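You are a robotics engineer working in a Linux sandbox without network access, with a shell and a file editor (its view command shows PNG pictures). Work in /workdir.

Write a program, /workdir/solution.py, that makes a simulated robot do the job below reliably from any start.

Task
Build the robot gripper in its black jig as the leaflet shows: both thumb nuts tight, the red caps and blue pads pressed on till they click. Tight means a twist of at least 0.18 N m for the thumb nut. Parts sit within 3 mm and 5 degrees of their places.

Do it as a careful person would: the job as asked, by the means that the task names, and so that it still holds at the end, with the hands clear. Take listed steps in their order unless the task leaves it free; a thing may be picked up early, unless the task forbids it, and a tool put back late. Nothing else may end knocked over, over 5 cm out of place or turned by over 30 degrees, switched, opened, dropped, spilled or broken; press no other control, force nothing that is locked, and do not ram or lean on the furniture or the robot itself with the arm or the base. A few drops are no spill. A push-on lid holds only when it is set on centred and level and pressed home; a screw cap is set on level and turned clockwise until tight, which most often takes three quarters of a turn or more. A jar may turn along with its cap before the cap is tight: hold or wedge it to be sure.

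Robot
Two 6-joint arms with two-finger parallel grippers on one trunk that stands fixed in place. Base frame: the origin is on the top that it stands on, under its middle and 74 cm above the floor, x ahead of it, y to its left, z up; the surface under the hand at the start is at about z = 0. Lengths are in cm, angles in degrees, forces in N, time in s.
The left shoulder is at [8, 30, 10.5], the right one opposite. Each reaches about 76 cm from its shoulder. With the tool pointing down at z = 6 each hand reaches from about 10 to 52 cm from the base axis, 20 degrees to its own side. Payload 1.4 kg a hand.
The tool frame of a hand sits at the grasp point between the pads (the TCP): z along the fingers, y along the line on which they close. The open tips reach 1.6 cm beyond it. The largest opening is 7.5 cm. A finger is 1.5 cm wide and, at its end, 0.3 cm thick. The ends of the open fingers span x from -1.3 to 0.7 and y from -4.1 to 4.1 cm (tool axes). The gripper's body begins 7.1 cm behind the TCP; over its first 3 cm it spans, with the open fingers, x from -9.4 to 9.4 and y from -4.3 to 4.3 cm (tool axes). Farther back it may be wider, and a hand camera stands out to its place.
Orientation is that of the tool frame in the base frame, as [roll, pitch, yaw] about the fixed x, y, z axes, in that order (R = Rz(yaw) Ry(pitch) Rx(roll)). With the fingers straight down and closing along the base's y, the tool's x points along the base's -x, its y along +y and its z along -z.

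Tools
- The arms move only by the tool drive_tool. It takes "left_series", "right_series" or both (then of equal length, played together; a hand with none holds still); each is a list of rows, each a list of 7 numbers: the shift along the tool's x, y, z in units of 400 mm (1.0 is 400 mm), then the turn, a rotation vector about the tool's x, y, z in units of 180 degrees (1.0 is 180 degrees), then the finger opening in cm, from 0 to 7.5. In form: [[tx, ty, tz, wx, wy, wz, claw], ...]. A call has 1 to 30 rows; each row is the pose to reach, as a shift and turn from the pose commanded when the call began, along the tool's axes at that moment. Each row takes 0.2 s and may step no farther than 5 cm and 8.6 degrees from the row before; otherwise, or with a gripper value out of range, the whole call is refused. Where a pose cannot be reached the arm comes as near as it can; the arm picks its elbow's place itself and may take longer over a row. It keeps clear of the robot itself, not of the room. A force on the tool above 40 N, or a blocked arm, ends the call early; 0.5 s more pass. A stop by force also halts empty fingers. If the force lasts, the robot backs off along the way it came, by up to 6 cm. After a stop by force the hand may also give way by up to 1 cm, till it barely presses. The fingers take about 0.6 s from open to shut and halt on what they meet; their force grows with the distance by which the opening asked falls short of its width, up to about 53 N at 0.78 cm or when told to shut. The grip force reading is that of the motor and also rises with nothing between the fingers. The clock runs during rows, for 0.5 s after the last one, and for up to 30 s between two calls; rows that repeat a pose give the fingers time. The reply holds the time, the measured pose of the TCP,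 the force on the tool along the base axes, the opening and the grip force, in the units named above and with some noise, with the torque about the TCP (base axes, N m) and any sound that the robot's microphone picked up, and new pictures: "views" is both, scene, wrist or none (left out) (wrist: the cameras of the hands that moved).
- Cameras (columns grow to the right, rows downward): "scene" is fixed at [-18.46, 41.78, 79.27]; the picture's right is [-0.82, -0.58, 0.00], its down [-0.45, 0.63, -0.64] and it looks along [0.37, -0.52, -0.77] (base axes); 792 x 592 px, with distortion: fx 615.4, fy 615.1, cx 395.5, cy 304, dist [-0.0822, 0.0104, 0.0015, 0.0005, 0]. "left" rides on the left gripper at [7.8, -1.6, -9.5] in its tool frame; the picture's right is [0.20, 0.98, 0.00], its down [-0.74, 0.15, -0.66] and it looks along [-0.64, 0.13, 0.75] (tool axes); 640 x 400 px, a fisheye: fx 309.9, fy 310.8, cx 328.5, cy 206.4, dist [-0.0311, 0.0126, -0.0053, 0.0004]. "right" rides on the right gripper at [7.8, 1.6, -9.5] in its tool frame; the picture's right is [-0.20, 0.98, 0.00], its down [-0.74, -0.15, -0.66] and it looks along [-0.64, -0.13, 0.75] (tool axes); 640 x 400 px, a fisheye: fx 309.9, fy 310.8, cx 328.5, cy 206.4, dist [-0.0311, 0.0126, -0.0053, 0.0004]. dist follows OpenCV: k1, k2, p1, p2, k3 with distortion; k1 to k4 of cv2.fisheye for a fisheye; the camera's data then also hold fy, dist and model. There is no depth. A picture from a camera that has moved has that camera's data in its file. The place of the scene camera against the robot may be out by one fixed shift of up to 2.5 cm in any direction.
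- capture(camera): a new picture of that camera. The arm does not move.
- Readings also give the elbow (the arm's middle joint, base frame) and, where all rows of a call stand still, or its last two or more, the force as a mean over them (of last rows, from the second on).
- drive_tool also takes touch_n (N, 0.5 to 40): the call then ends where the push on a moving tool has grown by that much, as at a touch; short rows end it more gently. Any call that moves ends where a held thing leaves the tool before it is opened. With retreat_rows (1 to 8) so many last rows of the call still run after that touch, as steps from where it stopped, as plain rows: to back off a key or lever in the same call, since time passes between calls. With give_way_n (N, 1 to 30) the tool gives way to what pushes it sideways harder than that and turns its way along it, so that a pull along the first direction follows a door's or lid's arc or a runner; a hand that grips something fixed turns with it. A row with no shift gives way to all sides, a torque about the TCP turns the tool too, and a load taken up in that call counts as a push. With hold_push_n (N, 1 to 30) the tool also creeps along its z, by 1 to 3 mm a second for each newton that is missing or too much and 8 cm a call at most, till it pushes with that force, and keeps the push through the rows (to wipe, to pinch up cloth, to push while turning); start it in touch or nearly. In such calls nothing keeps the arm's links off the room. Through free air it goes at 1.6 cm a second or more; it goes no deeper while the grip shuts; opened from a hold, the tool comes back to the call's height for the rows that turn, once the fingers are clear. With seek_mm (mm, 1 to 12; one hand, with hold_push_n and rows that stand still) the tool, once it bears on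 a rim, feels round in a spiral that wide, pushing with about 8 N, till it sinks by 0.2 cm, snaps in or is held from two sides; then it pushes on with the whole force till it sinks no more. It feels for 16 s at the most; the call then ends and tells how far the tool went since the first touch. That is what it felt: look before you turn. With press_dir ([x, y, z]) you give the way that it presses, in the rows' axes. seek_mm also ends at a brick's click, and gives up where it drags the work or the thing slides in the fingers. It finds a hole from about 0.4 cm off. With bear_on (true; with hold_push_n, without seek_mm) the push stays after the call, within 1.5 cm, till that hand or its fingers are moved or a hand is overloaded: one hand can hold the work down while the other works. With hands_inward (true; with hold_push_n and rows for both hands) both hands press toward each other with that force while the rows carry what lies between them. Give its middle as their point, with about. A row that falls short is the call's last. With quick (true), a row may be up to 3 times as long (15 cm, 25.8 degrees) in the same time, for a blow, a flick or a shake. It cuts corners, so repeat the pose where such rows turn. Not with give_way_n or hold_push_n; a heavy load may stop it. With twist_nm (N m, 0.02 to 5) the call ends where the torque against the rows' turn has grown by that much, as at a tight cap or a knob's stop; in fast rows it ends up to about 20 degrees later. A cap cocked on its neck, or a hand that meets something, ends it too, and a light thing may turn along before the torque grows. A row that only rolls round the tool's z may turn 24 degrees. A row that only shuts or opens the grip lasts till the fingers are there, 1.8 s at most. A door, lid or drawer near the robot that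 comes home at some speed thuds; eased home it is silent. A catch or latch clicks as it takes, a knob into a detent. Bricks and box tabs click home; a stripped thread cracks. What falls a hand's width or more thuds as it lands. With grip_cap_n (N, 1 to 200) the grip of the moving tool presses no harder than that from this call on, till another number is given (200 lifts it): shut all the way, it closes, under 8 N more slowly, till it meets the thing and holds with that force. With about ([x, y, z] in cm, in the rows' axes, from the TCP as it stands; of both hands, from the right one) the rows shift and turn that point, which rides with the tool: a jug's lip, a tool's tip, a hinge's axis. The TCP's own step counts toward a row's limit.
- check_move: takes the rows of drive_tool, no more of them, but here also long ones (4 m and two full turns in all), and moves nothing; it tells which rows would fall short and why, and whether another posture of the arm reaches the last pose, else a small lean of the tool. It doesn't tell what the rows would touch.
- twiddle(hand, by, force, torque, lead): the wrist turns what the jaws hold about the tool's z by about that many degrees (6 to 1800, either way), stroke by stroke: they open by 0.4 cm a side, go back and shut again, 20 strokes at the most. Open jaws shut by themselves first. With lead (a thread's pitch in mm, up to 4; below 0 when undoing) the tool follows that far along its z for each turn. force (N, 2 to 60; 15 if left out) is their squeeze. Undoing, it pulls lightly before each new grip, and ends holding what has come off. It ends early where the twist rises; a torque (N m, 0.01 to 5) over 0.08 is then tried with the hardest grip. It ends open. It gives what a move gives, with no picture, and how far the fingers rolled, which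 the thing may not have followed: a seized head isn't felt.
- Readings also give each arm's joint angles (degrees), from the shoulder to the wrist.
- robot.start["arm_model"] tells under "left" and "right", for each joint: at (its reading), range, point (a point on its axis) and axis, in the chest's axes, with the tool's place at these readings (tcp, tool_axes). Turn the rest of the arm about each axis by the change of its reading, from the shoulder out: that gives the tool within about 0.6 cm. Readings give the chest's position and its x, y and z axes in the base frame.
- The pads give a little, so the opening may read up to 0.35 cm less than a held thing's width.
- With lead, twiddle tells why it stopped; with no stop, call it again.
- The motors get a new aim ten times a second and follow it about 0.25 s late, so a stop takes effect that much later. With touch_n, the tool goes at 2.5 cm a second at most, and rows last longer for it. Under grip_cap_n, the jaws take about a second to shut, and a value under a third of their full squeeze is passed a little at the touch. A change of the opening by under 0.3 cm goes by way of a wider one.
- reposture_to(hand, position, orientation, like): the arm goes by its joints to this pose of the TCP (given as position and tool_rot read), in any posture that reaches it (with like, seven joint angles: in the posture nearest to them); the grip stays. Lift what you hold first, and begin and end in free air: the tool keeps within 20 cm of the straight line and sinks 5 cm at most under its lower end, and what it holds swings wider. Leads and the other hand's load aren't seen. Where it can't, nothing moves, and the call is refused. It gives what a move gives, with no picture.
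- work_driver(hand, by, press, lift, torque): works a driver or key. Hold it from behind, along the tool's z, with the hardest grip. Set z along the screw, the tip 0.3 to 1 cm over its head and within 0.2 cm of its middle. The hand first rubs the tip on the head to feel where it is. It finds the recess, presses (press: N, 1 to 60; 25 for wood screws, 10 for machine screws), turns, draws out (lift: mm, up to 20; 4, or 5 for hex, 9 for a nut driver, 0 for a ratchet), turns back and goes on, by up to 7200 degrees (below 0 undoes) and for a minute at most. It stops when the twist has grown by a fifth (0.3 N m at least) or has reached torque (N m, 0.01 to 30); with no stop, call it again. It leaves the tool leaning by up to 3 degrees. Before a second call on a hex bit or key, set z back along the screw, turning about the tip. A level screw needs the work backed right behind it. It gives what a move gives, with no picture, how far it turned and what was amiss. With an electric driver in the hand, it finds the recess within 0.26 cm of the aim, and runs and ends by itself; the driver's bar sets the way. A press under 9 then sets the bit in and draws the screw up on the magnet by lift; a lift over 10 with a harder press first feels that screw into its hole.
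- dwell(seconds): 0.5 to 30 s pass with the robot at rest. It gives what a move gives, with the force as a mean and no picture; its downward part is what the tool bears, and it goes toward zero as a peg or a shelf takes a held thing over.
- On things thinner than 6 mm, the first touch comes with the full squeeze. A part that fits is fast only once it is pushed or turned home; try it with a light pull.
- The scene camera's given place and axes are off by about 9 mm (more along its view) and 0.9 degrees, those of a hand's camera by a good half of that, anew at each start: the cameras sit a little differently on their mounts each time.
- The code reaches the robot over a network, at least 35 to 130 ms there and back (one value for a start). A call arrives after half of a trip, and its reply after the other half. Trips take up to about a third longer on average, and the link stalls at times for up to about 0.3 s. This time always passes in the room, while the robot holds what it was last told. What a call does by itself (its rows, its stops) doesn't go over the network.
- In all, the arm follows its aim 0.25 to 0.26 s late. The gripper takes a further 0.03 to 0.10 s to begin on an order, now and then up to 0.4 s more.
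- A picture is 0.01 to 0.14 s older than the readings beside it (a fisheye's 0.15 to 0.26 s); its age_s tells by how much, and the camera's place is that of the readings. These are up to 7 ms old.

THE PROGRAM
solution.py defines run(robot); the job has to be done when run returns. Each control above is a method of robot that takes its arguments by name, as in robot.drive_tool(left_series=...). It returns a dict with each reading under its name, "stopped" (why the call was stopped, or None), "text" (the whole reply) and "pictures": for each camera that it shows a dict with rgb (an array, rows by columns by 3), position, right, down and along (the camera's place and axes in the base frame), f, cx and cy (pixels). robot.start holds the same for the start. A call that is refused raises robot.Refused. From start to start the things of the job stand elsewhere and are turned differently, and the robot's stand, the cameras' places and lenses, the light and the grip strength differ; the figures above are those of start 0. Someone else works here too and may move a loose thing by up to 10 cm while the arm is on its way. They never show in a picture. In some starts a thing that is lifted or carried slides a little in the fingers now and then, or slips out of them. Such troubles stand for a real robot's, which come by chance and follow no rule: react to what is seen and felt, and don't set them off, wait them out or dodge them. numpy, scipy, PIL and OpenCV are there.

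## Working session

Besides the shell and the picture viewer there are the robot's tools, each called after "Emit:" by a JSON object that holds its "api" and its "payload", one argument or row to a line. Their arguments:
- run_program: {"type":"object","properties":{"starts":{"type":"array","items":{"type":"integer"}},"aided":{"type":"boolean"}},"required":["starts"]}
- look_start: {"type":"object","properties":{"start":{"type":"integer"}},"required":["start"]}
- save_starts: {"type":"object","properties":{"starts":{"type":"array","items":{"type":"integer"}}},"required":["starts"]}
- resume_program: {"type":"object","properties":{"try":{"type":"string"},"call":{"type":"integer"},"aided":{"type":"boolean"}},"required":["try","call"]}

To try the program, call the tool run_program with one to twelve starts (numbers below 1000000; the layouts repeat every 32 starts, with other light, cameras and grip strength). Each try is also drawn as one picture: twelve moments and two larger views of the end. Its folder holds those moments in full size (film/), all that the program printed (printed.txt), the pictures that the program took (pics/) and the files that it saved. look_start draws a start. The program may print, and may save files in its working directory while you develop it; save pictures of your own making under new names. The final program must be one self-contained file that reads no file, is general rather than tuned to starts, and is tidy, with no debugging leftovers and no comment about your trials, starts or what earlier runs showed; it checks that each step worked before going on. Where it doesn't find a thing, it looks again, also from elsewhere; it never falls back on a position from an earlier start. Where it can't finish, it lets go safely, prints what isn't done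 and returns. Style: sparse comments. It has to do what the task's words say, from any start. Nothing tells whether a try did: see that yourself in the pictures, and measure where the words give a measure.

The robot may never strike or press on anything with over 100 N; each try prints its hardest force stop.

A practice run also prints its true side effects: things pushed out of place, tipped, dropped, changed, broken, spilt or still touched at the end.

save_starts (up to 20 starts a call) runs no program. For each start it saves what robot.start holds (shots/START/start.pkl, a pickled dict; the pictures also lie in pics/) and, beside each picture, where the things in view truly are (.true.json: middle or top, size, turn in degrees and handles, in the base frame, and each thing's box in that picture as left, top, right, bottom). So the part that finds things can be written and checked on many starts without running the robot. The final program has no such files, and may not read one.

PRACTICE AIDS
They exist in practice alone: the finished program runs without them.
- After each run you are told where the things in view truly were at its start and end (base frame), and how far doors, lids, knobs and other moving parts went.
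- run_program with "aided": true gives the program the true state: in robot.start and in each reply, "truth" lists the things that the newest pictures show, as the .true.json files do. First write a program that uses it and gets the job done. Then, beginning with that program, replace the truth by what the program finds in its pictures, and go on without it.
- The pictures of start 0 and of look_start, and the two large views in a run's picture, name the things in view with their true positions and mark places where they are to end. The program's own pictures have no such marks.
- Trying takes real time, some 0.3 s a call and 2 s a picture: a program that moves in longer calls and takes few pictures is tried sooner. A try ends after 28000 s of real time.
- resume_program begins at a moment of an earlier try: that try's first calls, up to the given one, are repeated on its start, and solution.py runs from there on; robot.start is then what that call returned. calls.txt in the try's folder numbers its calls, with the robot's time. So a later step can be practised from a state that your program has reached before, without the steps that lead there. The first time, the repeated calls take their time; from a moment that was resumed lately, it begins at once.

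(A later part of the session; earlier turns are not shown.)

```bash
cd /workdir && cat src/e_calib.py src/f_arms.py
```

```text
# ---------------------------------------------------------------- calibration

JIG = shift(z=0.8)
MASSES = ((1, (0, 0, 13), 1.0), (2, (12, 0, 6), 0.9), (3, (2, 0, -5), 0.4), (5, (0, 0, -5), 1.05))
AXES = 2, 1, 1, 1, 0, 2


def twists(frames, axes, T):
    """How a turn of one degree about each of these axes moves T, in T's own frame."""
    a = np.array([f[:3, k] for f, k in zip(frames, axes)])
    arm = T[:3, 3] - np.array([f[:3, 3] for f in frames])
    return np.c_[rad(np.cross(a, arm)) @ T[:3, :3], a @ T[:3, :3]].T


def carried(A, B):
    """Turns a small move of frame A into the move of B, which rides on it (each in its own frame)."""
    return np.c_[np.r_[B[:3, :3].T @ A[:3, :3], np.zeros((3, 3))], twists([A] * 3, range(3), B)]


class Calibration:
    """Finds where the robot stands in the jig's frame, and for each arm what its readings leave out.

    An arm has 6 joint offsets, 3 sags, 6 plays, 6 numbers for its camera's mount and 5 for its foot.
    """

    MEAN = np.r_[np.zeros(6), 0.0, 0.0, 0.5, -0.1, [-0.04] * 5, np.zeros(11)]
    SIGMA = np.r_[2.5, 2, 2, 4, 3, 3, 0.3, 0.3, 0.5, [0.05] * 6, 0.6, 0.6, 0.6, 1, 1, 1, 0.5, 0.5, 0.5, 0.7, 0.7]
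    LOOSE = np.array([0.07, 0.05, 0.05, 0.1, 0.1, 0.1])

    def __init__(self):
        self.chains = Chain(1), Chain(-1)
        self.mean = np.r_[self.MEAN, self.MEAN, 0, 0, 0]
        self.prior = sure(*self.SIGMA, *self.SIGMA, 3, 3, 5)
        self.cov, self.sights = np.linalg.inv(self.prior), []
        self.adopt(self.mean.copy())

    def own(self, i):
        return self.x[26 * i:26 * i + 26]

    def adopt(self, x):
        self.x, self.stand = x, flat(*x[-3:])
        self.mounts = [camera_mount(1 - 2 * i) @ from_vec(self.own(i)[15:21]) for i in (0, 1)]
        bases = [shift(*chain.base[:2]) for chain in self.chains]
        self.feet = [self.stand @ b @ from_vec(np.r_[self.own(i)[21:], 0]) @ inv(b) for i, b in enumerate(bases)]

    def expect_jig(self, pose):
        """Start from this place of the jig in the robot's base frame."""
        stand = inv(flat(*pose[:2, 3], yaw_of(pose)))
        self.mean[-3:] = *stand[:2, 3], yaw_of(stand)
        self.adopt(np.r_[self.x[:-3], self.mean[-3:]])

    def terms(self, i, q, lash):
        frames = self.chains[i].frames(q)
        sag = np.zeros((6, 3))
        for link, centre, mass in MASSES:
            for j in range(1, min(link, 3) + 1):
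                lever = (apply(frames[link], centre) - frames[j][:3, 3]) @ frames[0][:3, 0]
                sag[j, j - 1] += 0.0981 * mass * lever
        return np.c_[np.eye(6), sag, np.diag(lash)]

    def error(self, i, q, lash):
        return self.terms(i, q, lash) @ self.own(i)[:15]

    def tool(self, i, q, lash):
        return self.feet[i] @ self.chains[i].fk(q + self.error(i, q, lash))

    def joints_for(self, i, tool, lash=np.zeros(6)):
        """The joint readings at which the tool truly has this pose."""
        true = self.chains[i].ik(inv(self.feet[i]) @ tool)
        return None if true is None else true - self.error(i, true - self.own(i)[:6], lash)

    def jacobians(self, i, q, terms, seen):
        """Where a thing seen from the camera lies, and how joints and parameters move it."""
        frames = self.feet[i] @ self.chains[i].frames(q + terms @ self.own(i)[:15])
        camera = frames[-1] @ self.mounts[i]
        place = camera @ seen
        by_joint = twists(frames[:6], AXES, place)
        by_foot = carried(self.feet[i] @ shift(*self.chains[i].base[:2]), place)[:, :5]
        J = np.zeros((6, len(self.x)))
        J[:, 26 * i:26 * i + 26] = np.c_[by_joint @ terms, carried(camera, place), by_foot]
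        J[:, -3:] = carried(shift(*self.stand[:3, 3]), place)[:, [0, 1, 5]]
        return place, (by_joint * self.LOOSE ** 2) @ by_joint.T, J

    def doubt(self, i, q, lash, seen):
        """Covariance of a thing's place in the camera's frame, as the arm's model gives it."""
        _, loose, J = self.jacobians(i, q, self.terms(i, q, lash), seen)
        return J @ self.cov @ J.T + loose + 1e-4 * np.eye(6)

    def learn(self, what, i, q, lash, fit):
        """`what` was seen: the jig, the hand's own jaws, or a thing lying on the table."""
        cov = np.linalg.inv(fit.info + 1e-3 * np.eye(6)) + np.diag([4e-4] * 3 + [4e-3] * 3)
        self.sights.append((what, i, q, self.terms(i, q, lash), fit.pose, cov))
        for _ in range(2 if len(self.sights) < 8 else 1):
            H = self.improve()
        if len(self.sights) >= 36:
            self.prior, self.mean, self.sights = H, self.x.copy(), []

    def improve(self):
        H, g = self.prior.copy(), self.prior @ (self.mean - self.x)
        for what, i, q, terms, seen, cov in self.sights:
            place, loose, J = self.jacobians(i, q, terms, seen)
            rows = slice(0, 6)
            if what == "jaws":
                J *= np.isin(np.arange(len(self.x)) - 26 * i, range(15, 21))
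                gap = to_vec(inv(self.mounts[i] @ seen))
            elif what == "jig":
                cov, gap = cov + loose, to_vec(inv(place) @ JIG)
            else:
                rows = slice(2, 5)
                cov, gap = 2 * cov + loose, to_vec(inv(place) @ flat(*place[:2, 3], yaw_of(place)))
            J, gap, cov = J[rows], gap[rows], cov[rows, rows]
            W = np.linalg.inv(cov) / (1 + gap @ np.linalg.solve(cov + J @ self.cov @ J.T, gap) / 25)
            H += J.T @ W @ J
            g += J.T @ W @ gap
        self.cov = np.linalg.inv(H)
        self.adopt(self.x + self.cov @ g)
        return H


# ---------------------------------------------------------------- the bench and the arms

TIP = 1.45     # how far the fingertips reach beyond the TCP
ALOFT = 6.6    # whatever travels stays this high over the table
OPEN = 7.5

# Balls round the arm: link, centre and radius. The first seven lie next to its foot.
LINK_BALLS = np.array([
    (0, 0, 0, -6, 4.2), (0, 1.5, 0, 0, 4.8), *((1, 0, 0, z, 3.8) for z in (6, 11, 16)), (1, 0, 0, 21, 4.8),
    (1, 0, 0, 26.4, 5.3), (2, 4, 0, 5, 5), *((2, x, 0, 6, 3.5) for x in (10, 15, 20)), (2, 24.5, 0, 6, 4.3),
    (3, 4, 0, -6, 4), (4, 0, 0, 0, 4), (6, -4.4, 0, -12, 3.8), (6, 8.5, -1.6, -10.3, 2.3), (6, 3, 0, -12.5, 2.5),
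    *((6, x, y, -7.6, 2.2) for x in (-9, -6, -3, -0.8) for y in (-2.4, 2.4))])
JAW_BALLS = np.array([*((x, 1.3, -5.8, 1.5) for x in (-9.3, -6.5, -3.5, -0.6)), (-4.3, 0.8, -4, 1.1),
                      (-2.2, 0.5, -2.2, 1.0), (-0.4, 0.7, -3, 1.2), (-0.4, 0.2, -0.6, 0.9), (0, 0.1, 0.8, 0.65)])
POLE_BALLS = np.array([(0, 0, 2, 5.3), (0, 0, 7, 4.3), *((-z / 3, 0, 7 + z, 3) for z in range(4, 60, 4))])
FEET = Shape(0.6).prism(rounded(2.4, 9.6, 20, 40, 0), -9, 0.6).prism(rounded(2.4, 9.6, -40, -20, 0), -9, 0.6).done()


class Trouble(Exception):
    """A step did not work out; it may be tried again."""


class Lost(Trouble):
    """A part was looked for everywhere, in vain."""


class Thing:
    perched = False     # whether it lies on other things rather than flat on the table
    racked = False      # whether it is a pin in the rack

    def __init__(self, kind, pose, quality=0.0, shape=None):
        self.kind, self.shape, self.pose, self.quality = kind, shape or SHAPES[kind], pose, quality

    @property
    def centre(self):
        return apply(self.pose, self.shape.centre)

    @property
    def points(self):
        return apply(self.pose, self.shape.points)

    def distance(self, points):
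        return self.shape.distance(apply(inv(self.pose), points))


class Bench:
    """What stands where, in the jig's frame with z = 0 on the table."""

    FREE = np.array([(-52, -32), (52, 37)])     # where parts are looked for
    BOUNDS = (Shape().prism(rounded(55, 99, -99, 99, 0), -9, 99, drawn=False)
              .prism(rounded(-199, 99, 39, 99, 0), -9, 99, drawn=False)
              .prism(rounded(-199, -50.3, 13.7, 99, 0), -9, 8.2, drawn=False)
              .prism(rounded(-199, -51.3, 16.5, 99, 0), -9, 12, drawn=False).done())

    def __init__(self):
        self.loose, self.built, self.last_seen = [], [], np.zeros(3)
        self.emptied, self.failed = [], []      # slots of the rack; poses of the hand that came to nothing
        self.dropped, self.upset = False, set()     # whether a part has just fallen; parts that may lie any way up
        self.jig = Thing("jig", JIG)
        self.leaflet = Thing("leaflet", flat(-1, 17.5), shape=leaflet_shape(29.0))    # kept wide until it has been seen

    def fill_rack(self, rack):
        """Takes a pin to stand in each slot that is not known to be empty."""
        slots = [rack.pose @ shift((k - 1.5) * PITCH, 0, 0.4) for k in range(4)]
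        pins = [Thing("pin", s, 1.0) for s in slots if all(norm(s[:3, 3] - e) > 0.8 for e in self.emptied)]
        for pin in pins:
            pin.racked = True
        self.loose[:] = [t for t in self.loose if not t.racked] + pins

    def expects(self, kind):
        return PART[kind] in self.upset or kind not in TUMBLES and kind != "pin"

    def kinds_of(self, part):
        return [kind for kind in PART if PART[kind] == part and self.expects(kind)]

    def distance(self, points):
        return np.minimum(self.BOUNDS.distance(points), self.leaflet.distance(points))

    def screens(self, point):
        """What may hide a part that lies by the jig."""
        return [t for t in (self.jig, *self.built) if t.distance([point])[0] < 4]

    def near(self, point, reach, but=()):
        return [t for t in self.loose + self.built if t not in but and norm(t.centre - point) < reach + t.shape.radius]


def gap_to(others, shape, pose):
    """How far a shape at this pose stays from the other things."""
    gaps = [9.0]
    for thing in others:
        between = inv(thing.pose) @ pose
        gaps += [thing.shape.distance(apply(between, shape.p)).min(),
                 shape.distance(apply(inv(between), thing.shape.p)).min()]
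    return min(gaps)


class Arm:
    """Moves one arm by true poses in the jig's frame."""

    def __init__(self, robot, index, cal, bench):
        self.robot, self.index, self.cal, self.bench = robot, index, cal, bench
        self.name, self.chain = ("left", "right")[index], cal.chains[index]
        self.lens = Lens(robot.start["pictures"][self.name])
        self.other = self.held = None   # `held` is a Thing posed in the tool's frame
        self.opening, self.trim, self.lash, self.heard = OPEN, np.eye(4), np.zeros(6), ""
        self.bare = np.zeros(2)         # the table's colour in this hand's camera
        self.q = self.rest = self.chain.ik(read_pose(robot.start, self.name))
        self.note(robot.start)

    def note(self, reply):
        self.reply, self.reading = reply, read_pose(reply, self.name)
        self.width = reply[self.name + "_grip_width"]
        q = self.chain.ik(self.reading)
        self.lash, self.q = np.clip(self.lash + (q - self.q) / 0.15, -1, 1), q

    @property
    def tool(self):
        return self.trim @ self.cal.tool(self.index, self.q, self.lash)

    @property
    def mount(self):
        return self.cal.mounts[self.index]

    @property
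    def foot(self):
        return apply(self.cal.feet[self.index], self.chain.base)

    @property
    def resting(self):
        return abs(self.q - self.rest).max() < 8

    def solve(self, tool, slack=2.5):
        q = self.cal.joints_for(self.index, inv(self.trim) @ tool, self.lash)
        return q if self.chain.slack(q) >= slack else None

    # -- keeping clear

    def balls(self, q, opening, held=None):
        frames = self.cal.feet[self.index] @ self.chain.frames(q + self.cal.own(self.index)[:6])
        f = frames[LINK_BALLS[:, 0].astype(int)]
        centres = LINK_BALLS[:, 1:4] * (1, 1 - 2 * self.index, 1)
        links = np.c_[np.einsum("nij,nj->ni", f[:, :3, :3], centres) + f[:, :3, 3], LINK_BALLS[:, 4]]
        jaw = JAW_BALLS + (0, opening / 2, 0, 0)
        hand = [jaw, jaw * (1, -1, 1, 1)]
        if held:
            points = apply(held.pose, held.shape.points[::max(1, len(held.shape.points) // 24)])
            points[:, 2] += 0.25 * abs(points[:, 0])    # it may swing in the jaws
            hand.append(np.c_[points, np.full(len(points), 0.1)])
        hand = np.vstack(hand)
        return np.vstack([links, np.c_[apply(frames[-1], hand[:, :3]), hand[:, 3]]])

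    def surroundings(self, other_q=None):
        pole = np.c_[apply(self.cal.stand, POLE_BALLS[:, :3]), POLE_BALLS[:, 3]]
        other = self.other.balls(self.other.q if other_q is None else other_q, self.other.width)
        other[4:7, 3] += 1, 2.5, 3    # the controller gives the elbow a wide berth
        return np.vstack([pole, other])

    def room(self, q, opening, held, around):
        """The arm's least distance from the room and the robot, and the height of its hand."""
        balls = self.balls(q, opening, held)
        own, hand, moving = balls[:7], balls[13:], balls[2:]
        gaps = [(self.bench.distance(moving[:, :3]) - moving[:, 3]).min(),
                (FEET.distance(apply(inv(self.cal.stand), hand[:, :3]) - (0, 0, 4.2)) - hand[:, 3]).min()]
        gaps += [(cdist(a[:, :3], b[:, :3]) - a[:, 3:] - b[:, 3]).min() for a, b in ((moving, around), (hand, own))]
        return min(gaps), (hand[:, 2] - hand[:, 3]).min()

    def sees(self, q, points):
        """How clearly, from 0 to 1, the hand's camera would show points of the table from these joints."""
        tool = self.cal.tool(self.index, q, self.lash)
        camera = tool @ self.mount
        eye, seen = camera[:3, 3], apply(inv(camera), points)
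        ranges = norm(seen, axis=1)
        i = np.flatnonzero(self.lens.shows(self.lens.project(seen), 8) & (ranges < 44) & (eye[2] > 0.4 * ranges))
        blockers = [(jaw_shape(round(self.width, 1)), tool, 0.3), (FEET, self.cal.stand, 0.3)]
        blockers += [(t.shape, t.pose, 0.5) for t in (self.bench.leaflet, self.bench.jig, *self.bench.built)]
        blockers += [(self.held.shape, tool @ self.held.pose, 0.3)] if self.held else []
        for shape, pose, margin in blockers:
            i = i[~shape.hides(apply(inv(pose), eye), apply(inv(pose), points[i]), margin)]
        balls = np.vstack([self.surroundings(), self.balls(q, OPEN)[:7]])
        rays, centres = (points[i] - eye) / ranges[i, None], balls[:, :3] - eye
        ahead = rays @ centres.T
        along = np.clip(ahead, 0, ranges[i, None])
        i = i[((centres ** 2).sum(1) - 2 * along * ahead + along ** 2 > balls[:, 3] ** 2).all(1)]
        return np.isin(np.arange(len(points)), i) * np.clip(45 * eye[2] / ranges ** 2 - 0.2, 0.1, 0.93)

    def aloft(self, tool, opening, held, around, margin=0.8):
        """Joints that put the hand at travelling height over this pose, leaning it if need be."""
        out = tool[:3, 3] - self.foot
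        across = np.array([out[1], -out[0], 0]) / np.hypot(*out[:2])
        for lean in (0, 6, 12, 18, 25, 33):
            T = shift(*tool[:3, 3]) @ from_vec(np.r_[0, 0, 0, lean * across]) @ shift(*-tool[:3, 3]) @ tool
            q = self.solve(T)
            if q is not None:
                q = self.solve(shift(z=max(0, ALOFT + 0.6 - self.room(q, opening, held, around)[1])) @ T)
            if q is not None and self.room(q, opening, held, around)[0] >= margin:
                return q
        return None

    def ease(self, q, opening, around):
        """Small steps of the joints that take the arm away from whatever it is close to."""
        def comfort(q):
            room, height = self.room(q, opening, self.held, around)
            return min(room, 2.5) + min(height, ALOFT) - 9 * (self.chain.slack(q) < 2)
        way = [q]
        while len(way) < 9 and comfort(way[-1]) < 2.2 + ALOFT:
            q = max(way[-1] + 2.5 * np.vstack([np.eye(6), -np.eye(6)]), key=comfort)
            if comfort(q) < comfort(way[-1]) + 0.05:
                break
            way.append(q)
        return way

    def route(self, start, end, opening):
        """Joint waypoints from start to end that keep the arm clear and aloft."""
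        around, rng = self.surroundings(), np.random.default_rng(0)
        (*leave, start), (*arrive, end) = (self.ease(q, opening, around) for q in (start, end))
        ends = np.array([self.room(q, opening, self.held, around) for q in (start, end)])
        least = np.minimum(ends.min(0) - 0.2, (2.0, ALOFT))

        def clear(a, b):
            steps = rng.permutation(np.linspace(0, 1, int(abs(b - a) @ (1, 1, 1, 0.6, 0.5, 0.3) / 4) + 3)[1:])
            return all((self.room(a + t * (b - a), opening, self.held, around) >= least).all() for t in steps)

        if clear(start, end):
            return [*leave, start, end, *arrive[::-1]]
        for attempt in range(240):
            t = np.sort(rng.uniform(0, 1, (2, 6)), 0)[:1 + attempt % 2]
            scatter = rng.normal(size=6) * (3, 6, 6, 6, 2, 4) * (1 + attempt / 30)
            scatter[1] -= min(4 + attempt / 3, 30)
            vias = np.clip(start + t * (end - start) + scatter, self.chain.low + (3, 3, 30, 3, 3, 3), self.chain.high - 3)
            way = [start, *vias, end]
            if all(clear(a, b) for a, b in zip(way, way[1:])):
                return [*leave, *way, *arrive[::-1]]
        raise Trouble("no clear way for the %s arm" % self.name)

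    # -- moving

    def drive(self, poses, opening=None, look=False, **how):
        """Plays poses, given as the readings would have them; returns why it stopped early, if it did."""
        self.opening = self.opening if opening is None else float(np.clip(opening, 0, OPEN))
        poses, origin = list(poses) + [poses[-1]] * 2 * look, self.reading
        while poses:
            part, poses = poses[:30], poses[30:]
            rows = [[*map(float, to_vec(inv(origin) @ T) / (40, 40, 40, 180, 180, 180)), self.opening] for T in part]
            views = "wrist" if look and not poses else "none"
            try:
                reply = self.robot.drive_tool(**{self.name + "_series": rows}, views=views, **how)
            except self.robot.Refused as refusal:
                raise Trouble(str(refusal))
            self.note(reply)
            self.other.note(reply)
            self.heard += "".join(line for line in reply["text"].splitlines() if line.startswith("heard"))
            origin, stop = part[-1], reply["stopped"] or "out of reach" * ("out of reach" in reply["text"])
            if stop: print("\n   [stop %s]" % stop[:110], end="")  #DBG
            if self.held and self.width < self.held.width - 0.45:
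                row = np.argmin([norm(to_vec(inv(T) @ self.reading)) for T in part])
                earlier = self.cal.tool(self.index, self.chain.ik(part[max(row - 4, 0)]), self.lash)
                kind, self.held = PART[self.held.kind], None
                self.bench.last_seen, self.bench.dropped = earlier[:3, 3] * (1, 1, 0), True
                print("\n   [LOST", self.bench.last_seen, self.tool[2, 3], self.width, self.heard, end="]")  #DBG
                raise Trouble("the %s slipped out of the hand" % kind)
            if stop:
                return stop
        return None

    def play(self, way, speed=4.0, **how):
        """Goes through joint waypoints at `speed` cm a row, easing in and out."""
        dense = [self.q]
        for q in way:
            dense += list(np.linspace(dense[-1], q, int(abs(q - dense[-1]).max() / 3) + 2)[1:])
        poses = [self.chain.fk(q) for q in dense]
        steps = np.array([to_vec(inv(a) @ b) for a, b in zip(poses, poses[1:])])
        clock = np.r_[0, np.cumsum(np.maximum(norm(steps[:, :3], axis=1) / speed, norm(steps[:, 3:], axis=1) / 7.2) + 1e-9)]
        rows = int(np.ceil(clock[-1])) + (clock[-1] > 1.5)
        pace = np.ones(rows)
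        pace[[0, -1]] = 0.5 if rows > 2 else 1
        ticks = np.cumsum(pace) / pace.sum() * clock[-1]
        path = np.array([np.interp(ticks, clock, column) for column in np.transpose(dense)]).T
        stop = self.drive([self.chain.fk(q) for q in path], **how)
        for q in [] if stop else dense:
            self.lash = np.where(abs(path[-1] - q) > 0.8, np.sign(path[-1] - q), self.lash)
        return stop

    def line(self, start, end):
        step = to_vec(inv(start) @ end)
        way = [self.solve(start @ from_vec(t * step), 0.5) for t in np.linspace(0, 1, int(norm(step[:3])) + 2)[1:]]
        if any(q is None for q in way):
            raise Trouble("out of the %s arm's reach" % self.name)
        return way

    def move(self, tool, speed=1.5, **how):
        return self.play(self.line(self.tool, tool), speed, **how)

    def settle(self, tool, within=0.05, tries=6):
        """Nudges the soft arm until it stands at this pose; height matters least."""
        for _ in range(tries):
            now = self.tool
            off, askew = now[:3, 3] - tool[:3, 3], norm(to_vec(inv(tool) @ now)[3:])
            if norm(off[:2]) < within and abs(off[2]) < 0.15 and askew < 10 * within:
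                return True
            self.move(tool)
        return False

    def creep(self, tool, heights=(1.0, 0.7, 0.45, 0.25, 0.1)):
        """Comes down to just over this pose in steps, so that the joints' friction keeps to one side."""
        for attempt in range(3):
            for height in heights:
                off = self.tool[:2, 3] - tool[:2, 3]
                self.move(shift(*off * (norm(off) < 0.04), height) @ tool)
            print(" creep", self.tool[:3, 3] - tool[:3, 3], end="")  #DBG
            if norm(self.tool[:2, 3] - tool[:2, 3]) < 0.07 + 0.02 * attempt:
                return

    def press(self, force, rows=5, wiggle=0.0, aside=(0, 0)):
        """Sinks straight down until it bears on something with this force, circling if asked to."""
        t = np.linspace(0, 1, rows)
        circling = wiggle * np.interp(t, (0, 0.1, 0.8, 0.95), (0, 0.6, 1, 0)) * heading(3 * 360 * t)
        return self.drive([shift(*xy + aside) @ self.reading for xy in circling.T], hold_push_n=force,
                          press_dir=[*map(float, -self.tool[2, :3])])

    def rise(self, height, **how):
        return self.drive([shift(z=height * t) @ self.reading for t in np.linspace(0, 1, int(abs(height)) + 2)[1:]], **how)

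    def grip(self, opening, **how):
        return self.drive([self.reading] * 2, opening, **how)

    def travel(self, tool, opening=None, look=False):
        """Rises, goes round whatever is in the way and comes down to this pose."""
        self.trim = np.eye(4)
        width = self.width if self.held or opening is None else max(self.width, opening)
        around, last = self.surroundings(), self.solve(tool, 0.5)
        margin = min(self.room(self.q, width, self.held, around)[0] - 0.5, 0)
        up, over = self.aloft(self.tool, width, self.held, around, margin), self.aloft(tool, width, self.held, around, 0)
        if last is None:
            raise Trouble("out of the %s arm's reach" % self.name)
        up, over = self.q if up is None else up, last if over is None else over
        stop = self.play([*self.route(up, over, width), last], opening=opening, look=look)
        if stop:
            raise Trouble(stop)
```

```bash
cd /workdir && cat src/g_find.py src/h_scout.py
```

```text
# ---------------------------------------------------------------- looking

def lock_on(picture, shape, poses, reach, blockers=(), every=2):
    """The best of these poses once each has been slid over the picture, and its score."""
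    best = 0.0, poses[0]
    for pose in poses:
        trace = Trace(picture, shape, pose, blockers, every)
        if len(trace.p) > 4:
            step, score = trace.slide(reach)
            if score > best[0]:
                best = score, panned(picture, pose, trace.uv.mean(0), step)
    return best


def spot_jig(picture, slop):
    """The jig's pose in the robot's base frame, from a camera whose axes are off by up to `slop` degrees."""
    cell, shape = 0.6, SHAPES["jig"]
    xy = np.stack(np.meshgrid(np.arange(-35, 85, cell), np.arange(-70, 70, cell)), -1)
    points = apply(inv(picture.given), np.dstack([xy, np.full(xy.shape[:2], JIG[2, 3])]))
    uv = picture.lens.project(points)
    shown = picture.lens.shows(uv) & (points[..., 2] > 1)
    light = sample(cv2.GaussianBlur(picture.colour[..., 0], (0, 0), 1), uv)
    dark = (np.clip((0.5 - light / np.percentile(light[shown], 70)) / 0.15, -1, 1) * shown).astype(np.float32)
    patch, scores = np.stack(np.meshgrid(*[np.arange(-28, 29) * cell] * 2), -1), []
    for yaw in range(0, 180, 6):
        outside = (abs(patch @ turn(2, yaw)[:2, :2]) - (9.5, 10.7)).max(-1)
        plate, ring = outside < 0, (outside > 0.3) & (outside < 2.5)
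        scores.append(cv2.filter2D(dark, -1, plate / plate.sum() - ring / ring.sum(), borderType=cv2.BORDER_CONSTANT))
    scores = np.array(scores)
    peaks = np.argwhere((scores == ndimage.maximum_filter(scores, (5, 9, 9), mode="wrap")) & (scores > 0.5))
    best = 0.0, None
    for k, row, column in sorted(peaks, key=lambda i: -scores[tuple(i)])[:6]:
        for flip in (0, 180):
            pose = inv(picture.given) @ flat(*xy[row, column], 6 * k + flip) @ JIG
            yaws, lifts = np.arange(-3 - slop, 4 + slop, 3), np.arange(-slop, slop + 1, 3) / 2
            tries = [pose @ flat(0, 0, a, z) for a, z in product(yaws, lifts)]
            pose = lock_on(picture, shape, tries, 12 + 4 * slop, every=3)[1]
            fit = Fit(picture, shape, pose, sure(2, 2, 1.5, 1 + slop, 1 + slop, 5), reaches=(5 + slop, 5, 3, 2))
            score = fit.support * fit.seen / fit.whole
            if score > best[0]:
                best = score, picture.given @ fit.pose
    return best


# A part's colour against the table's, as log(red / green) and log(blue / green).
TINTS = {"table": (0, 0), "grey": (-0.04, 0.15), "cap": (1.0, -0.04), "link": (0.6, -0.9), "nut": (0.17, -0.65),
         "pad": (-0.95, 0.55), "cover": (-0.48, 0.53)}
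# Each kind's tint, its area from above and the turn after which it looks the same.
LOOKS = {"palm": ("grey", 62, 360), "left finger": ("grey", 18, 360), "right finger": ("grey", 18, 360),
         "rack": ("grey", 52, 180), "cover": ("cover", 56, 360), "link": ("link", 11.5, 180),
         "pad": ("pad", 4.5, 180), "nut": ("nut", 5, 0), "cap": ("cap", 1.8, 0), "pin": ("grey", 1.8, 0),
         "lying pin": ("grey", 2.6, 180)}
LOOKS = {kind: (*LOOKS[PART[kind]][:2], 360 if "lying" in kind else LOOKS[PART[kind]][2]) for kind in TUMBLES} | LOOKS
CELL = 0.25


def on_table(pose):
    return flat(*pose[:2, 3], yaw_of(pose))


def all_yaws(kind):
    return np.arange(0, LOOKS[kind][2] or 1, 8.0 if SHAPES[kind].radius > 3 else 15.0)


def likeliest(things):
    return max(filter(None, things), key=lambda t: t.quality, default=None)


def find_leaflet(picture, camera, blockers=()):
    """The leaflet's best-fitting place behind the jig."""
    shape, back, best = SHAPES["leaflet"], inv(camera), Thing("leaflet", np.eye(4))
    steps = np.stack(np.meshgrid(np.arange(-5, 5, 0.35), np.arange(-4, 4, 0.35), [0.0]), -1).reshape(-1, 1, 3)
    for x in (-6, 4):
        for yaw in np.arange(-6, 7, 1.5):
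            pose = flat(x, 19, yaw)
            trace = Trace(picture, shape, back @ pose, blockers, 3)
            if trace.weight.sum() < 0.3 * trace.whole:
                break
            scores = trace.scores(picture.lens.project(apply(back, apply(pose, trace.p) + steps)))
            if scores.max() > best.quality:
                best = Thing("leaflet", shift(*steps[scores.argmax(), 0]) @ pose, scores.max())
    return best


class View:
    """A hand camera's picture, with the arm's state when it was taken."""

    def __init__(self, arm):
        self.arm, self.cal, self.bench = arm, arm.cal, arm.bench
        pictures = arm.reply.get("pictures") or arm.robot.capture(camera=arm.name)["pictures"]
        self.picture = Picture(pictures[arm.name])
        self.state, self.jaws = (arm.index, arm.q, arm.lash), jaw_shape(round(arm.width, 1))

    @property
    def camera(self):
        return self.cal.tool(*self.state) @ self.arm.mount

    def blockers(self, things=(), margin=0.12):
        back, held = inv(self.camera), self.arm.held
        found = [(self.jaws, inv(self.arm.mount), 0.15)] + [(t.shape, back @ t.pose, margin) for t in things]
        return found + ([(held.shape, inv(self.arm.mount) @ held.pose, 0.2)] if held else [])

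    def prior(self, seen, *sigmas):
        return np.linalg.inv(self.cal.doubt(*self.state, seen) + np.diag(np.square(sigmas)))

    def learn_jaws(self):
        pose = inv(self.arm.mount)
        tries = [pose @ flat(0, 0, a) @ shift(-0.64 * d, 0, 0.75 * d) for a in (-2, 0, 2) for d in (-1, -0.5, 0, 0.5, 1)]
        start = lock_on(self.picture, self.jaws, tries, 45)[1]
        fit = Fit(self.picture, self.jaws, start, sure(0.6, 0.6, 0.6, 2, 2, 2), reaches=(12, 6, 3, 2), mean=pose)
        if fit.support > 0.6:
            self.cal.learn("jaws", *self.state, fit)
        return fit.support > 0.6

    def learn_jig(self, on_it=()):
        shape, pose = SHAPES["jig"], inv(self.camera) @ JIG
        blockers, start = self.blockers([*self.bench.built, *on_it], 0.3), pose
        spread = np.sqrt(np.diag(self.cal.doubt(*self.state, pose)))
        if spread[:2].max() > 0.2:
            yaws, lifts = (np.arange(-int(n), int(n) + 1) for n in (spread[5], 2 * spread[2]))
            tries = [pose @ flat(0, 0, 2.5 * a, z) for a, z in product(yaws, lifts)]
            start = lock_on(self.picture, shape, tries, 60, blockers, 3)[1]
        reaches = (12, 8, 5, 3) if spread[:2].max() > 0.2 else (6, 3)
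        fit = Fit(self.picture, shape, start, self.prior(pose, *[0.1] * 6) / 4, blockers, reaches, pose)
        if fit.support < 0.68 or fit.seen < 90:
            return None
        self.cal.learn("jig", *self.state, fit)
        return fit

    def chroma(self, points):
        pixels = self.picture.lens.project(apply(inv(self.camera), points))
        logs = np.log(sample(cv2.GaussianBlur(self.picture.rgb, (0, 0), 1.0), pixels) + np.float32(8))
        return logs[:, ::2] - logs[:, 1:2], logs[:, 1]

    def tints(self, chroma):
        return cdist((chroma - self.arm.bare) * (1, 0.7), np.array(list(TINTS.values())) * (1, 0.7)).argmin(1)

    def table_map(self):
        """The table from above: each cell's place, and its tint's number or -1 where it is not seen."""
        (x0, y0), (x1, y1) = self.bench.FREE
        cells = np.stack(np.meshgrid(np.arange(x0, x1, CELL), np.arange(y0, y1, CELL), [0.7]), -1)[:, :, 0]
        coarse = cells[2::4, 2::4]
        shown = self.arm.sees(self.state[1], coarse.reshape(-1, 3)).reshape(coarse.shape[:2])
        shown = np.kron(shown, np.ones((4, 4))) > 0
        tints = np.full(shown.shape, -1)
        if shown.sum() > 1000:
            chroma, light = self.chroma(cells[shown])
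            bare = (light > np.percentile(light, 80) - 0.7) & (chroma[:, 1] < np.percentile(chroma[:, 1], 70))
            self.arm.bare = np.median(chroma[bare], 0)
            tints[shown] = self.tints(chroma)
        return cells, tints

    def fit_loose(self, kind, pose, perched=False):
        """A part refined from about this pose, flat on the table or perched on other things; or None."""
        shape, seen, spin = SHAPES[kind], inv(self.camera) @ pose, 12 if LOOKS[kind][2] else 0.1
        lean = 1.5 if shape.small else 10
        prior = self.prior(seen, 1, 1, *((0.8, lean, lean) if perched else (0.03, 0.2, 0.2)), spin)
        blockers = self.blockers(self.bench.screens(pose[:3, 3]), -0.3 if perched else 0.12)
        fit = Fit(self.picture, shape, seen, prior, blockers, (8, 5, 3, 2)[not perched:])
        if fit.support < 0.55 or fit.seen < 0.35 * fit.whole:
            return None
        outline = Trace(self.picture, shape, fit.pose)
        share = min(1.0, fit.seen / outline.weight.sum(), 1.6 * fit.seen / fit.whole)
        pose, quality = self.camera @ fit.pose, fit.support * share ** 0.5 - norm(fit.pose[:3, 3]) / 200
        if shape.small and PART[kind] in self.bench.upset:    # its holes tell which way up it lies
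            holes = np.average(shape.crease[outline.index] == 2, weights=outline.weight)
            quality += (0.4 * holes - 0.03 * ("lying" in kind)) * (PART[kind] != "pin")
        pose = self.rested(shape, pose) if perched else pose
        raised = apply(pose, shape.centre)[2] > shape.centre[2] + 0.35 or tilt_of(pose) > 2.5
        thing = Thing(kind, pose if perched and raised else on_table(pose), quality)
        thing.fit, thing.raised, thing.perched = fit, raised, perched and raised
        return thing

    def refit(self, thing):
        return self.fit_loose(thing.kind, thing.pose, thing.perched)

    def rested(self, shape, pose):
        """The pose, moved along the line of sight to where the part bears on something without sinking in."""
        centre, under = apply(pose, shape.centre), [self.bench.jig]
        sight = (self.camera[:3, 3] - centre) / (self.camera[2, 3] - centre[2])
        if shape.small:
            under += [t for t in self.bench.near(centre, 2) if not t.shape.small]
        for lift in np.arange(-0.8, 0.85, 0.1) if shape.small else np.arange(0, 0.35, 0.1):
            moved = shift(*sight * lift) @ pose
            if min(apply(moved, shape.points)[:, 2].min(), gap_to(under, shape, moved)) > -0.03:
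                break
        return moved

    def matches(self, kind, spot, yaws, reach):
        """Level poses within reach of a spot at which a part's outline lies on edges, each after its score."""
        shape, back, found = SHAPES[kind], inv(self.camera), []
        reach = int(np.clip(reach * self.picture.lens.f[0] / norm(apply(back, spot)), 5, 55))
        blockers = self.blockers(self.bench.screens(spot))
        for yaw in yaws:
            pose = flat(*spot[:2], yaw, spot[2]) @ shift(*-shape.points[:, :2].mean(0))
            trace = Trace(self.picture, shape, back @ pose, blockers, 2 if shape.radius > 3 else 1)
            if trace.weight.sum() > 0.25 * trace.whole:
                step, score = trace.slide(reach)
                centre = apply(pose, shape.centre)
                ray = self.camera[:3, :3] @ self.picture.lens.rays(self.picture.lens.project(apply(back, centre)) + step)
                moved = self.camera[:3, 3] + ray * (centre[2] - self.camera[2, 3]) / ray[2]
                found.append((score, shift(*moved - centre) @ pose))
        return found

    def search(self, kind, spot, axis=None):
        """The best fit of this kind of part near a spot on the table, at any turn or along an axis."""
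        yaws = all_yaws(kind)
        if axis is not None:
            yaws = [axis + a + b for a in range(0, LOOKS[kind][2], 180) for b in range(-16, 17, 4)]
        tries = self.matches(kind, np.r_[spot[:2], 0], yaws, 0.5 + SHAPES[kind].radius / 3)
        return self.best_of(kind, tries, False)

    def best_of(self, kind, matches, perched):
        poses = [pose for _, pose in sorted(matches, key=lambda match: -match[0])[:4]]
        if SHAPES[kind].small and LOOKS[kind][2] == 360:
            poses += [pose @ turn(2, 180) for pose in poses]
        fits = [self.fit_loose(kind, pose, perched) for pose in poses]
        return likeliest(t for t in fits if t and (not perched or self.may_lie(t)))

    def find_fallen(self, part, cells):
        """Combs these cells for a part that lies on the jig or on other parts, or is too slim to show as a patch."""
        things, step = [self.bench.jig, *self.bench.built, *self.bench.loose], 3 if SHAPES[part].small else 6
        shown = np.maximum(*(self.arm.sees(self.state[1], c) for c in (cells, cells * (1, 1, 0) + (0, 0, 5.5))))
        fits = []
        for xy in np.unique(np.round(cells[shown > 0.5, :2] / step) * step, axis=0):
            top = max((t.points[:, 2].max() for t in things if t.distance([(*xy, 1)])[0] < 0.67 * step), default=0)
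            heights = [0] * (part == "pin") + list(np.arange(0.4, top, 0.8))
            for kind in self.bench.kinds_of(part):
                tries = [m for z in heights for m in self.matches(kind, np.r_[xy, z], all_yaws(kind), 0.55 * step)]
                fits.append(self.best_of(kind, tries, True))
        self.all_fits = fits  #DBG
        best = likeliest(t for t in fits if t and (t.perched or part == "pin"))
        if best and best.quality > 0.46:
            self.note(best)

    def may_lie(self, thing):
        """Whether a part could truly lie like this, rather than being a pattern of the jig or of the parts in it."""
        built, light = self.bench.built, self.picture.colour[..., 0]
        middles = apply(thing.pose, [corners.mean(0) for corners in thing.shape.corners])
        pixels = self.picture.lens.project(apply(inv(self.camera), middles))
        return (np.median(sample(light, pixels)) > 0.3 * np.percentile(light, 70)
                and thing.points[:, 2].min() > -0.2 and tilt_of(thing.pose) < 40
                and gap_to(built, thing.shape, thing.pose) > -0.35
                and all(norm(t.centre - thing.centre) > 1.5 for t in built if t.kind == thing.kind))

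    def blobs(self, cells, tints):
        """Patches that are not table: the kinds each may be, its middle, and its axis if it has one."""
        for number, tint in list(enumerate(TINTS))[1:]:
            mask = cv2.morphologyEx(np.uint8(tints == number), cv2.MORPH_CLOSE, np.ones((3, 3)))
            mask = cv2.morphologyEx(mask, cv2.MORPH_OPEN, np.ones((3, 3)))
            labels, count = ndimage.label(cv2.dilate(mask, np.ones((3, 3))))
            for label in range(1, count + 1):
                points = cells[(labels == label) & (mask > 0)]
                kinds = [kind for kind, (own, area, _) in LOOKS.items()
                         if own == tint and self.bench.expects(kind) and 0.35 < len(points) * CELL ** 2 / area < 2 + 3 / area ** 0.5]
                if kinds:
                    sizes, axes = np.linalg.eigh(np.cov(points[:, :2].T))
                    axis = deg(np.arctan2(axes[1, 1], axes[0, 1])) if sizes[1] > 3.5 * sizes[0] else None
                    yield kinds, points.mean(0), axis

    def find_parts(self):
        """Brings the list of loose parts up to date with this picture."""
        cells, tints = self.table_map()
        loose = self.bench.loose
        for thing in list(loose):
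            under = tints[norm(cells[..., :2] - thing.points.mean(0)[:2], axis=-1) < 1.6]
            if not thing.racked and (under == 0).all():
                loose.remove(thing)
        for kinds, spot, axis in self.blobs(cells, tints):
            best = likeliest(t for t in loose if t.kind in kinds and norm(t.centre - spot) < 1 + t.shape.radius / 3)
            known = best and best.quality > 0.75 - norm(spot - self.camera[:3, 3]) / 200
            yaws = {"link": axis and axis + 90, "rack": axis, "cover": axis}
            best = known and self.refit(best) or likeliest(self.search(kind, spot, yaws.get(kind)) for kind in kinds)
            if best and best.quality > 0.4:
                self.note(best)

    def note(self, thing, surely=False):
        """Enters a part in the list, unless a better sighting claims its place and is not belied here."""
        rivals = [t for t in self.bench.loose if not t.racked and norm(t.centre - thing.centre) < 9
                  and (norm(t.centre - thing.centre) < 1 or gap_to([t], thing.shape, thing.pose) < -0.2)]
        if thing.fit.support > 0.7 and thing.fit.seen > 80 and thing.quality > 0.55 and not thing.raised:
            self.cal.learn(thing.kind, *self.state, thing.fit)
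        for rival in () if surely else rivals:
            if rival.quality > thing.quality and (thing.quality < 0.55 or self.refit(rival)):
                return
        self.bench.loose[:] = [t for t in self.bench.loose if t not in rivals] + [thing]
        if thing.kind == "rack" and (surely or thing.quality > 0.5):
            self.bench.fill_rack(thing)


# ---------------------------------------------------------------- getting to know the bench

FOLDED, UPRIGHT = (-20, 100, 80), (4, 82, 80)


class Scout:
    """Finds the jig, calibrates the arms on it and keeps track of the loose parts."""

    def __init__(self, robot):
        self.robot, self.cal, self.bench = robot, Calibration(), Bench()
        self.arms = [Arm(robot, i, self.cal, self.bench) for i in (0, 1)]
        self.arms[0].other, self.arms[1].other = self.arms[::-1]
        self.rng = np.random.default_rng(1)

    def find_jig(self):
        """Looks with the scene camera, then with the hands drawn in, sweeping them round."""
        pictures = [Picture(self.robot.start["pictures"]["scene"])]
        for swing in (0, 25, 50, -25, None):
            for picture in pictures:
                score, pose = spot_jig(picture, 6 * picture.lens.fisheye)
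                if score > 0.42:
                    self.cal.expect_jig(pose)
                    return self.note_leaflet(find_leaflet(picture, JIG @ inv(pose) @ picture.given))
            if swing is None:
                raise Trouble("the jig is nowhere to be seen")
            pictures = []
            for arm in self.arms:
                side = np.sign(arm.chain.base[1])
                arm.play([np.array([arm.rest[0] - side * swing, *FOLDED, 0, -40 * side])], look=True)
                pictures.append(View(arm).picture)
            pictures.insert(0, Picture(self.robot.capture(camera="scene")["pictures"]["scene"]))

    def viewpoints(self, arm, targets, distances, count, floor=ALOFT, pitches=(-35, 25)):
        """Clear tool poses whose camera looks at one of the targets."""
        found, around = [], arm.surroundings()
        sight = arm.mount[:3, :3] @ (0, -0.24, 0.97)
        for _ in range(40 * count):
            tool = tool_pose((0, 0, 0), self.rng.uniform(-180, 180), self.rng.uniform(*pitches), self.rng.uniform(-14, 14))
            target = targets[self.rng.integers(len(targets))]
            tool[:3, 3] = target - tool[:3, :3] @ (arm.mount[:3, 3] + sight * self.rng.uniform(*distances))
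            q = arm.solve(tool, 6) if tool[2, 3] > floor else None
            if q is not None and (arm.room(q, OPEN, None, around) >= np.array([4, floor])).all():
                found.append((tool, q))
                if len(found) == count:
                    break
        return found

    def choose_rest(self, arm):
        """A folded posture, as far from the parts and the other arm as the room allows."""
        around, best = arm.surroundings(), -np.inf
        for azimuth, fold in product(np.arange(arm.chain.low[0] + 8, arm.chain.high[0] - 7, 12), (FOLDED, UPRIGHT)):
            q = np.array([azimuth, *fold, 0, 0]) - self.cal.own(arm.index)[:6]
            hand, elbow = self.cal.tool(arm.index, q, 0 * q)[:2, 3], arm.balls(q, OPEN)[6, :2]
            away = min(norm(hand - arm.other.foot[:2]), 65) + min(norm(elbow - arm.other.foot[:2]), 63)
            score = min(norm(hand), 45) + away - 0.08 * abs(azimuth)
            if arm.room(q, OPEN, None, around)[0] > 4 and score > best:
                best, arm.rest = score, q

    def park(self, arm):
        if not arm.resting:
            arm.travel(self.cal.tool(arm.index, arm.rest, arm.lash))

    def calibrate(self, arm):
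        """Looks at the jig from varied postures; returns those in which it looked for parts too."""
        arm.drive([arm.reading] * 2, OPEN, look=True)
        knows_jaws, learnt, visited, searched = View(arm).learn_jaws(), 0, [arm.q], []
        targets = np.c_[self.rng.uniform(-4, 4, (30, 2)), np.zeros(30)]
        for _ in range(14):
            floor = (10.5, 9, 8, ALOFT + 0.5)[min(learnt, 3)]
            options = (self.viewpoints(arm, targets, (19, 32), 16, floor)
                       or self.viewpoints(arm, targets, (25, 48), 16, floor, (-10, 40)))
            if not options or learnt == 9:
                break
            novelty = [norm((np.array(visited) - q) * (1, 1, 1, 1, 2, 0.5), axis=1).min() - 0.1 * abs(q - arm.q).max()
                       for _, q in options]
            view = self.look(arm, options[int(np.argmax(novelty))][0])
            if view:
                visited.append(arm.q)
                knows_jaws = view.learn_jaws() if not knows_jaws or learnt in (2, 6) else True
                learnt += view.learn_jig() is not None
                if learnt > 2:
                    self.take_in(view)
                    searched.append(arm.q)
        return searched

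    def look(self, arm, tool):
        try:
            arm.travel(tool, OPEN, look=True)
        except Trouble:
            return None
        return View(arm)

    def take_in(self, view):
        if self.bench.leaflet.quality < 0.5:
            self.note_leaflet(find_leaflet(view.picture, view.camera, view.blockers()))
        view.find_parts()

    def note_leaflet(self, leaflet):
        if leaflet.quality > max(0.38, self.bench.leaflet.quality):
            self.bench.leaflet = leaflet

    def table_cells(self):
        (x0, y0), (x1, y1) = self.bench.FREE
        cells = np.stack(np.meshgrid(np.arange(x0 + 2, x1, 3), np.arange(y0 + 2, y1, 3), [0.7]), -1).reshape(-1, 3)
        robot = np.array([self.cal.stand[:3, 3], *(arm.foot for arm in self.arms)])
        return cells[(self.bench.distance(cells) > 0.8) & (cdist(cells[:, :2], robot[:, :2]).min(1) > 6)
                     & (self.bench.jig.shape.distance(cells - (0, 0, 1)) > 0.5)]

    def survey(self, arm, cells, weights, wanted):
        """Looks at cells, the weightiest first, until the wanted parts are known; yields each view."""
        for _ in range(9):
            urge = weights.copy()
            for thing in self.bench.loose:
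                urge[norm((cells - thing.centre)[:, :2], axis=1) < 3] *= 1 + 30 * (thing.quality <= 0.52)
            within = urge * (norm(cells - arm.foot, axis=1) < 78)
            if not self.missing(wanted) or within.sum() < 0.1:
                return
            targets = cells[self.rng.choice(len(cells), 40, p=within / within.sum())]
            options = self.viewpoints(arm, targets, (20, 38), 30, ALOFT + 1.5 * bool(self.bench.built), (-35, 35))
            sights = [arm.sees(q, cells) for _, q in options]
            gains = [urge @ s / (1 + abs(q - arm.q).max() / 400) for s, (_, q) in zip(sights, options)]
            if not options or max(gains) < 0.04 * urge.sum():
                return
            k = int(np.argmax(gains))
            view = self.look(arm, options[k][0])
            weights *= 1 - sights[k] * (1 if view else 0.5)
            if view:
                self.take_in(view)
                yield view

    def missing(self, wanted):
        known = [t.kind for t in self.bench.loose if t.quality > 0.52]
        return any(wanted.count(kind) > known.count(kind) for kind in wanted)

    def get_ready(self, wanted):
        """Finds the jig, calibrates both arms and maps the wanted parts."""
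        self.find_jig()
        far, near = sorted(self.arms, key=lambda arm: -norm(arm.foot[:2]))
        self.choose_rest(far)
        self.choose_rest(near)
        cells = self.table_cells()
        weights = np.ones(len(cells))
        for arm in (far, near):
            self.park(arm.other)
            for q in self.calibrate(arm):
                weights *= 1 - 0.8 * arm.sees(q, cells)
            list(self.survey(arm, cells, weights, wanted))
```

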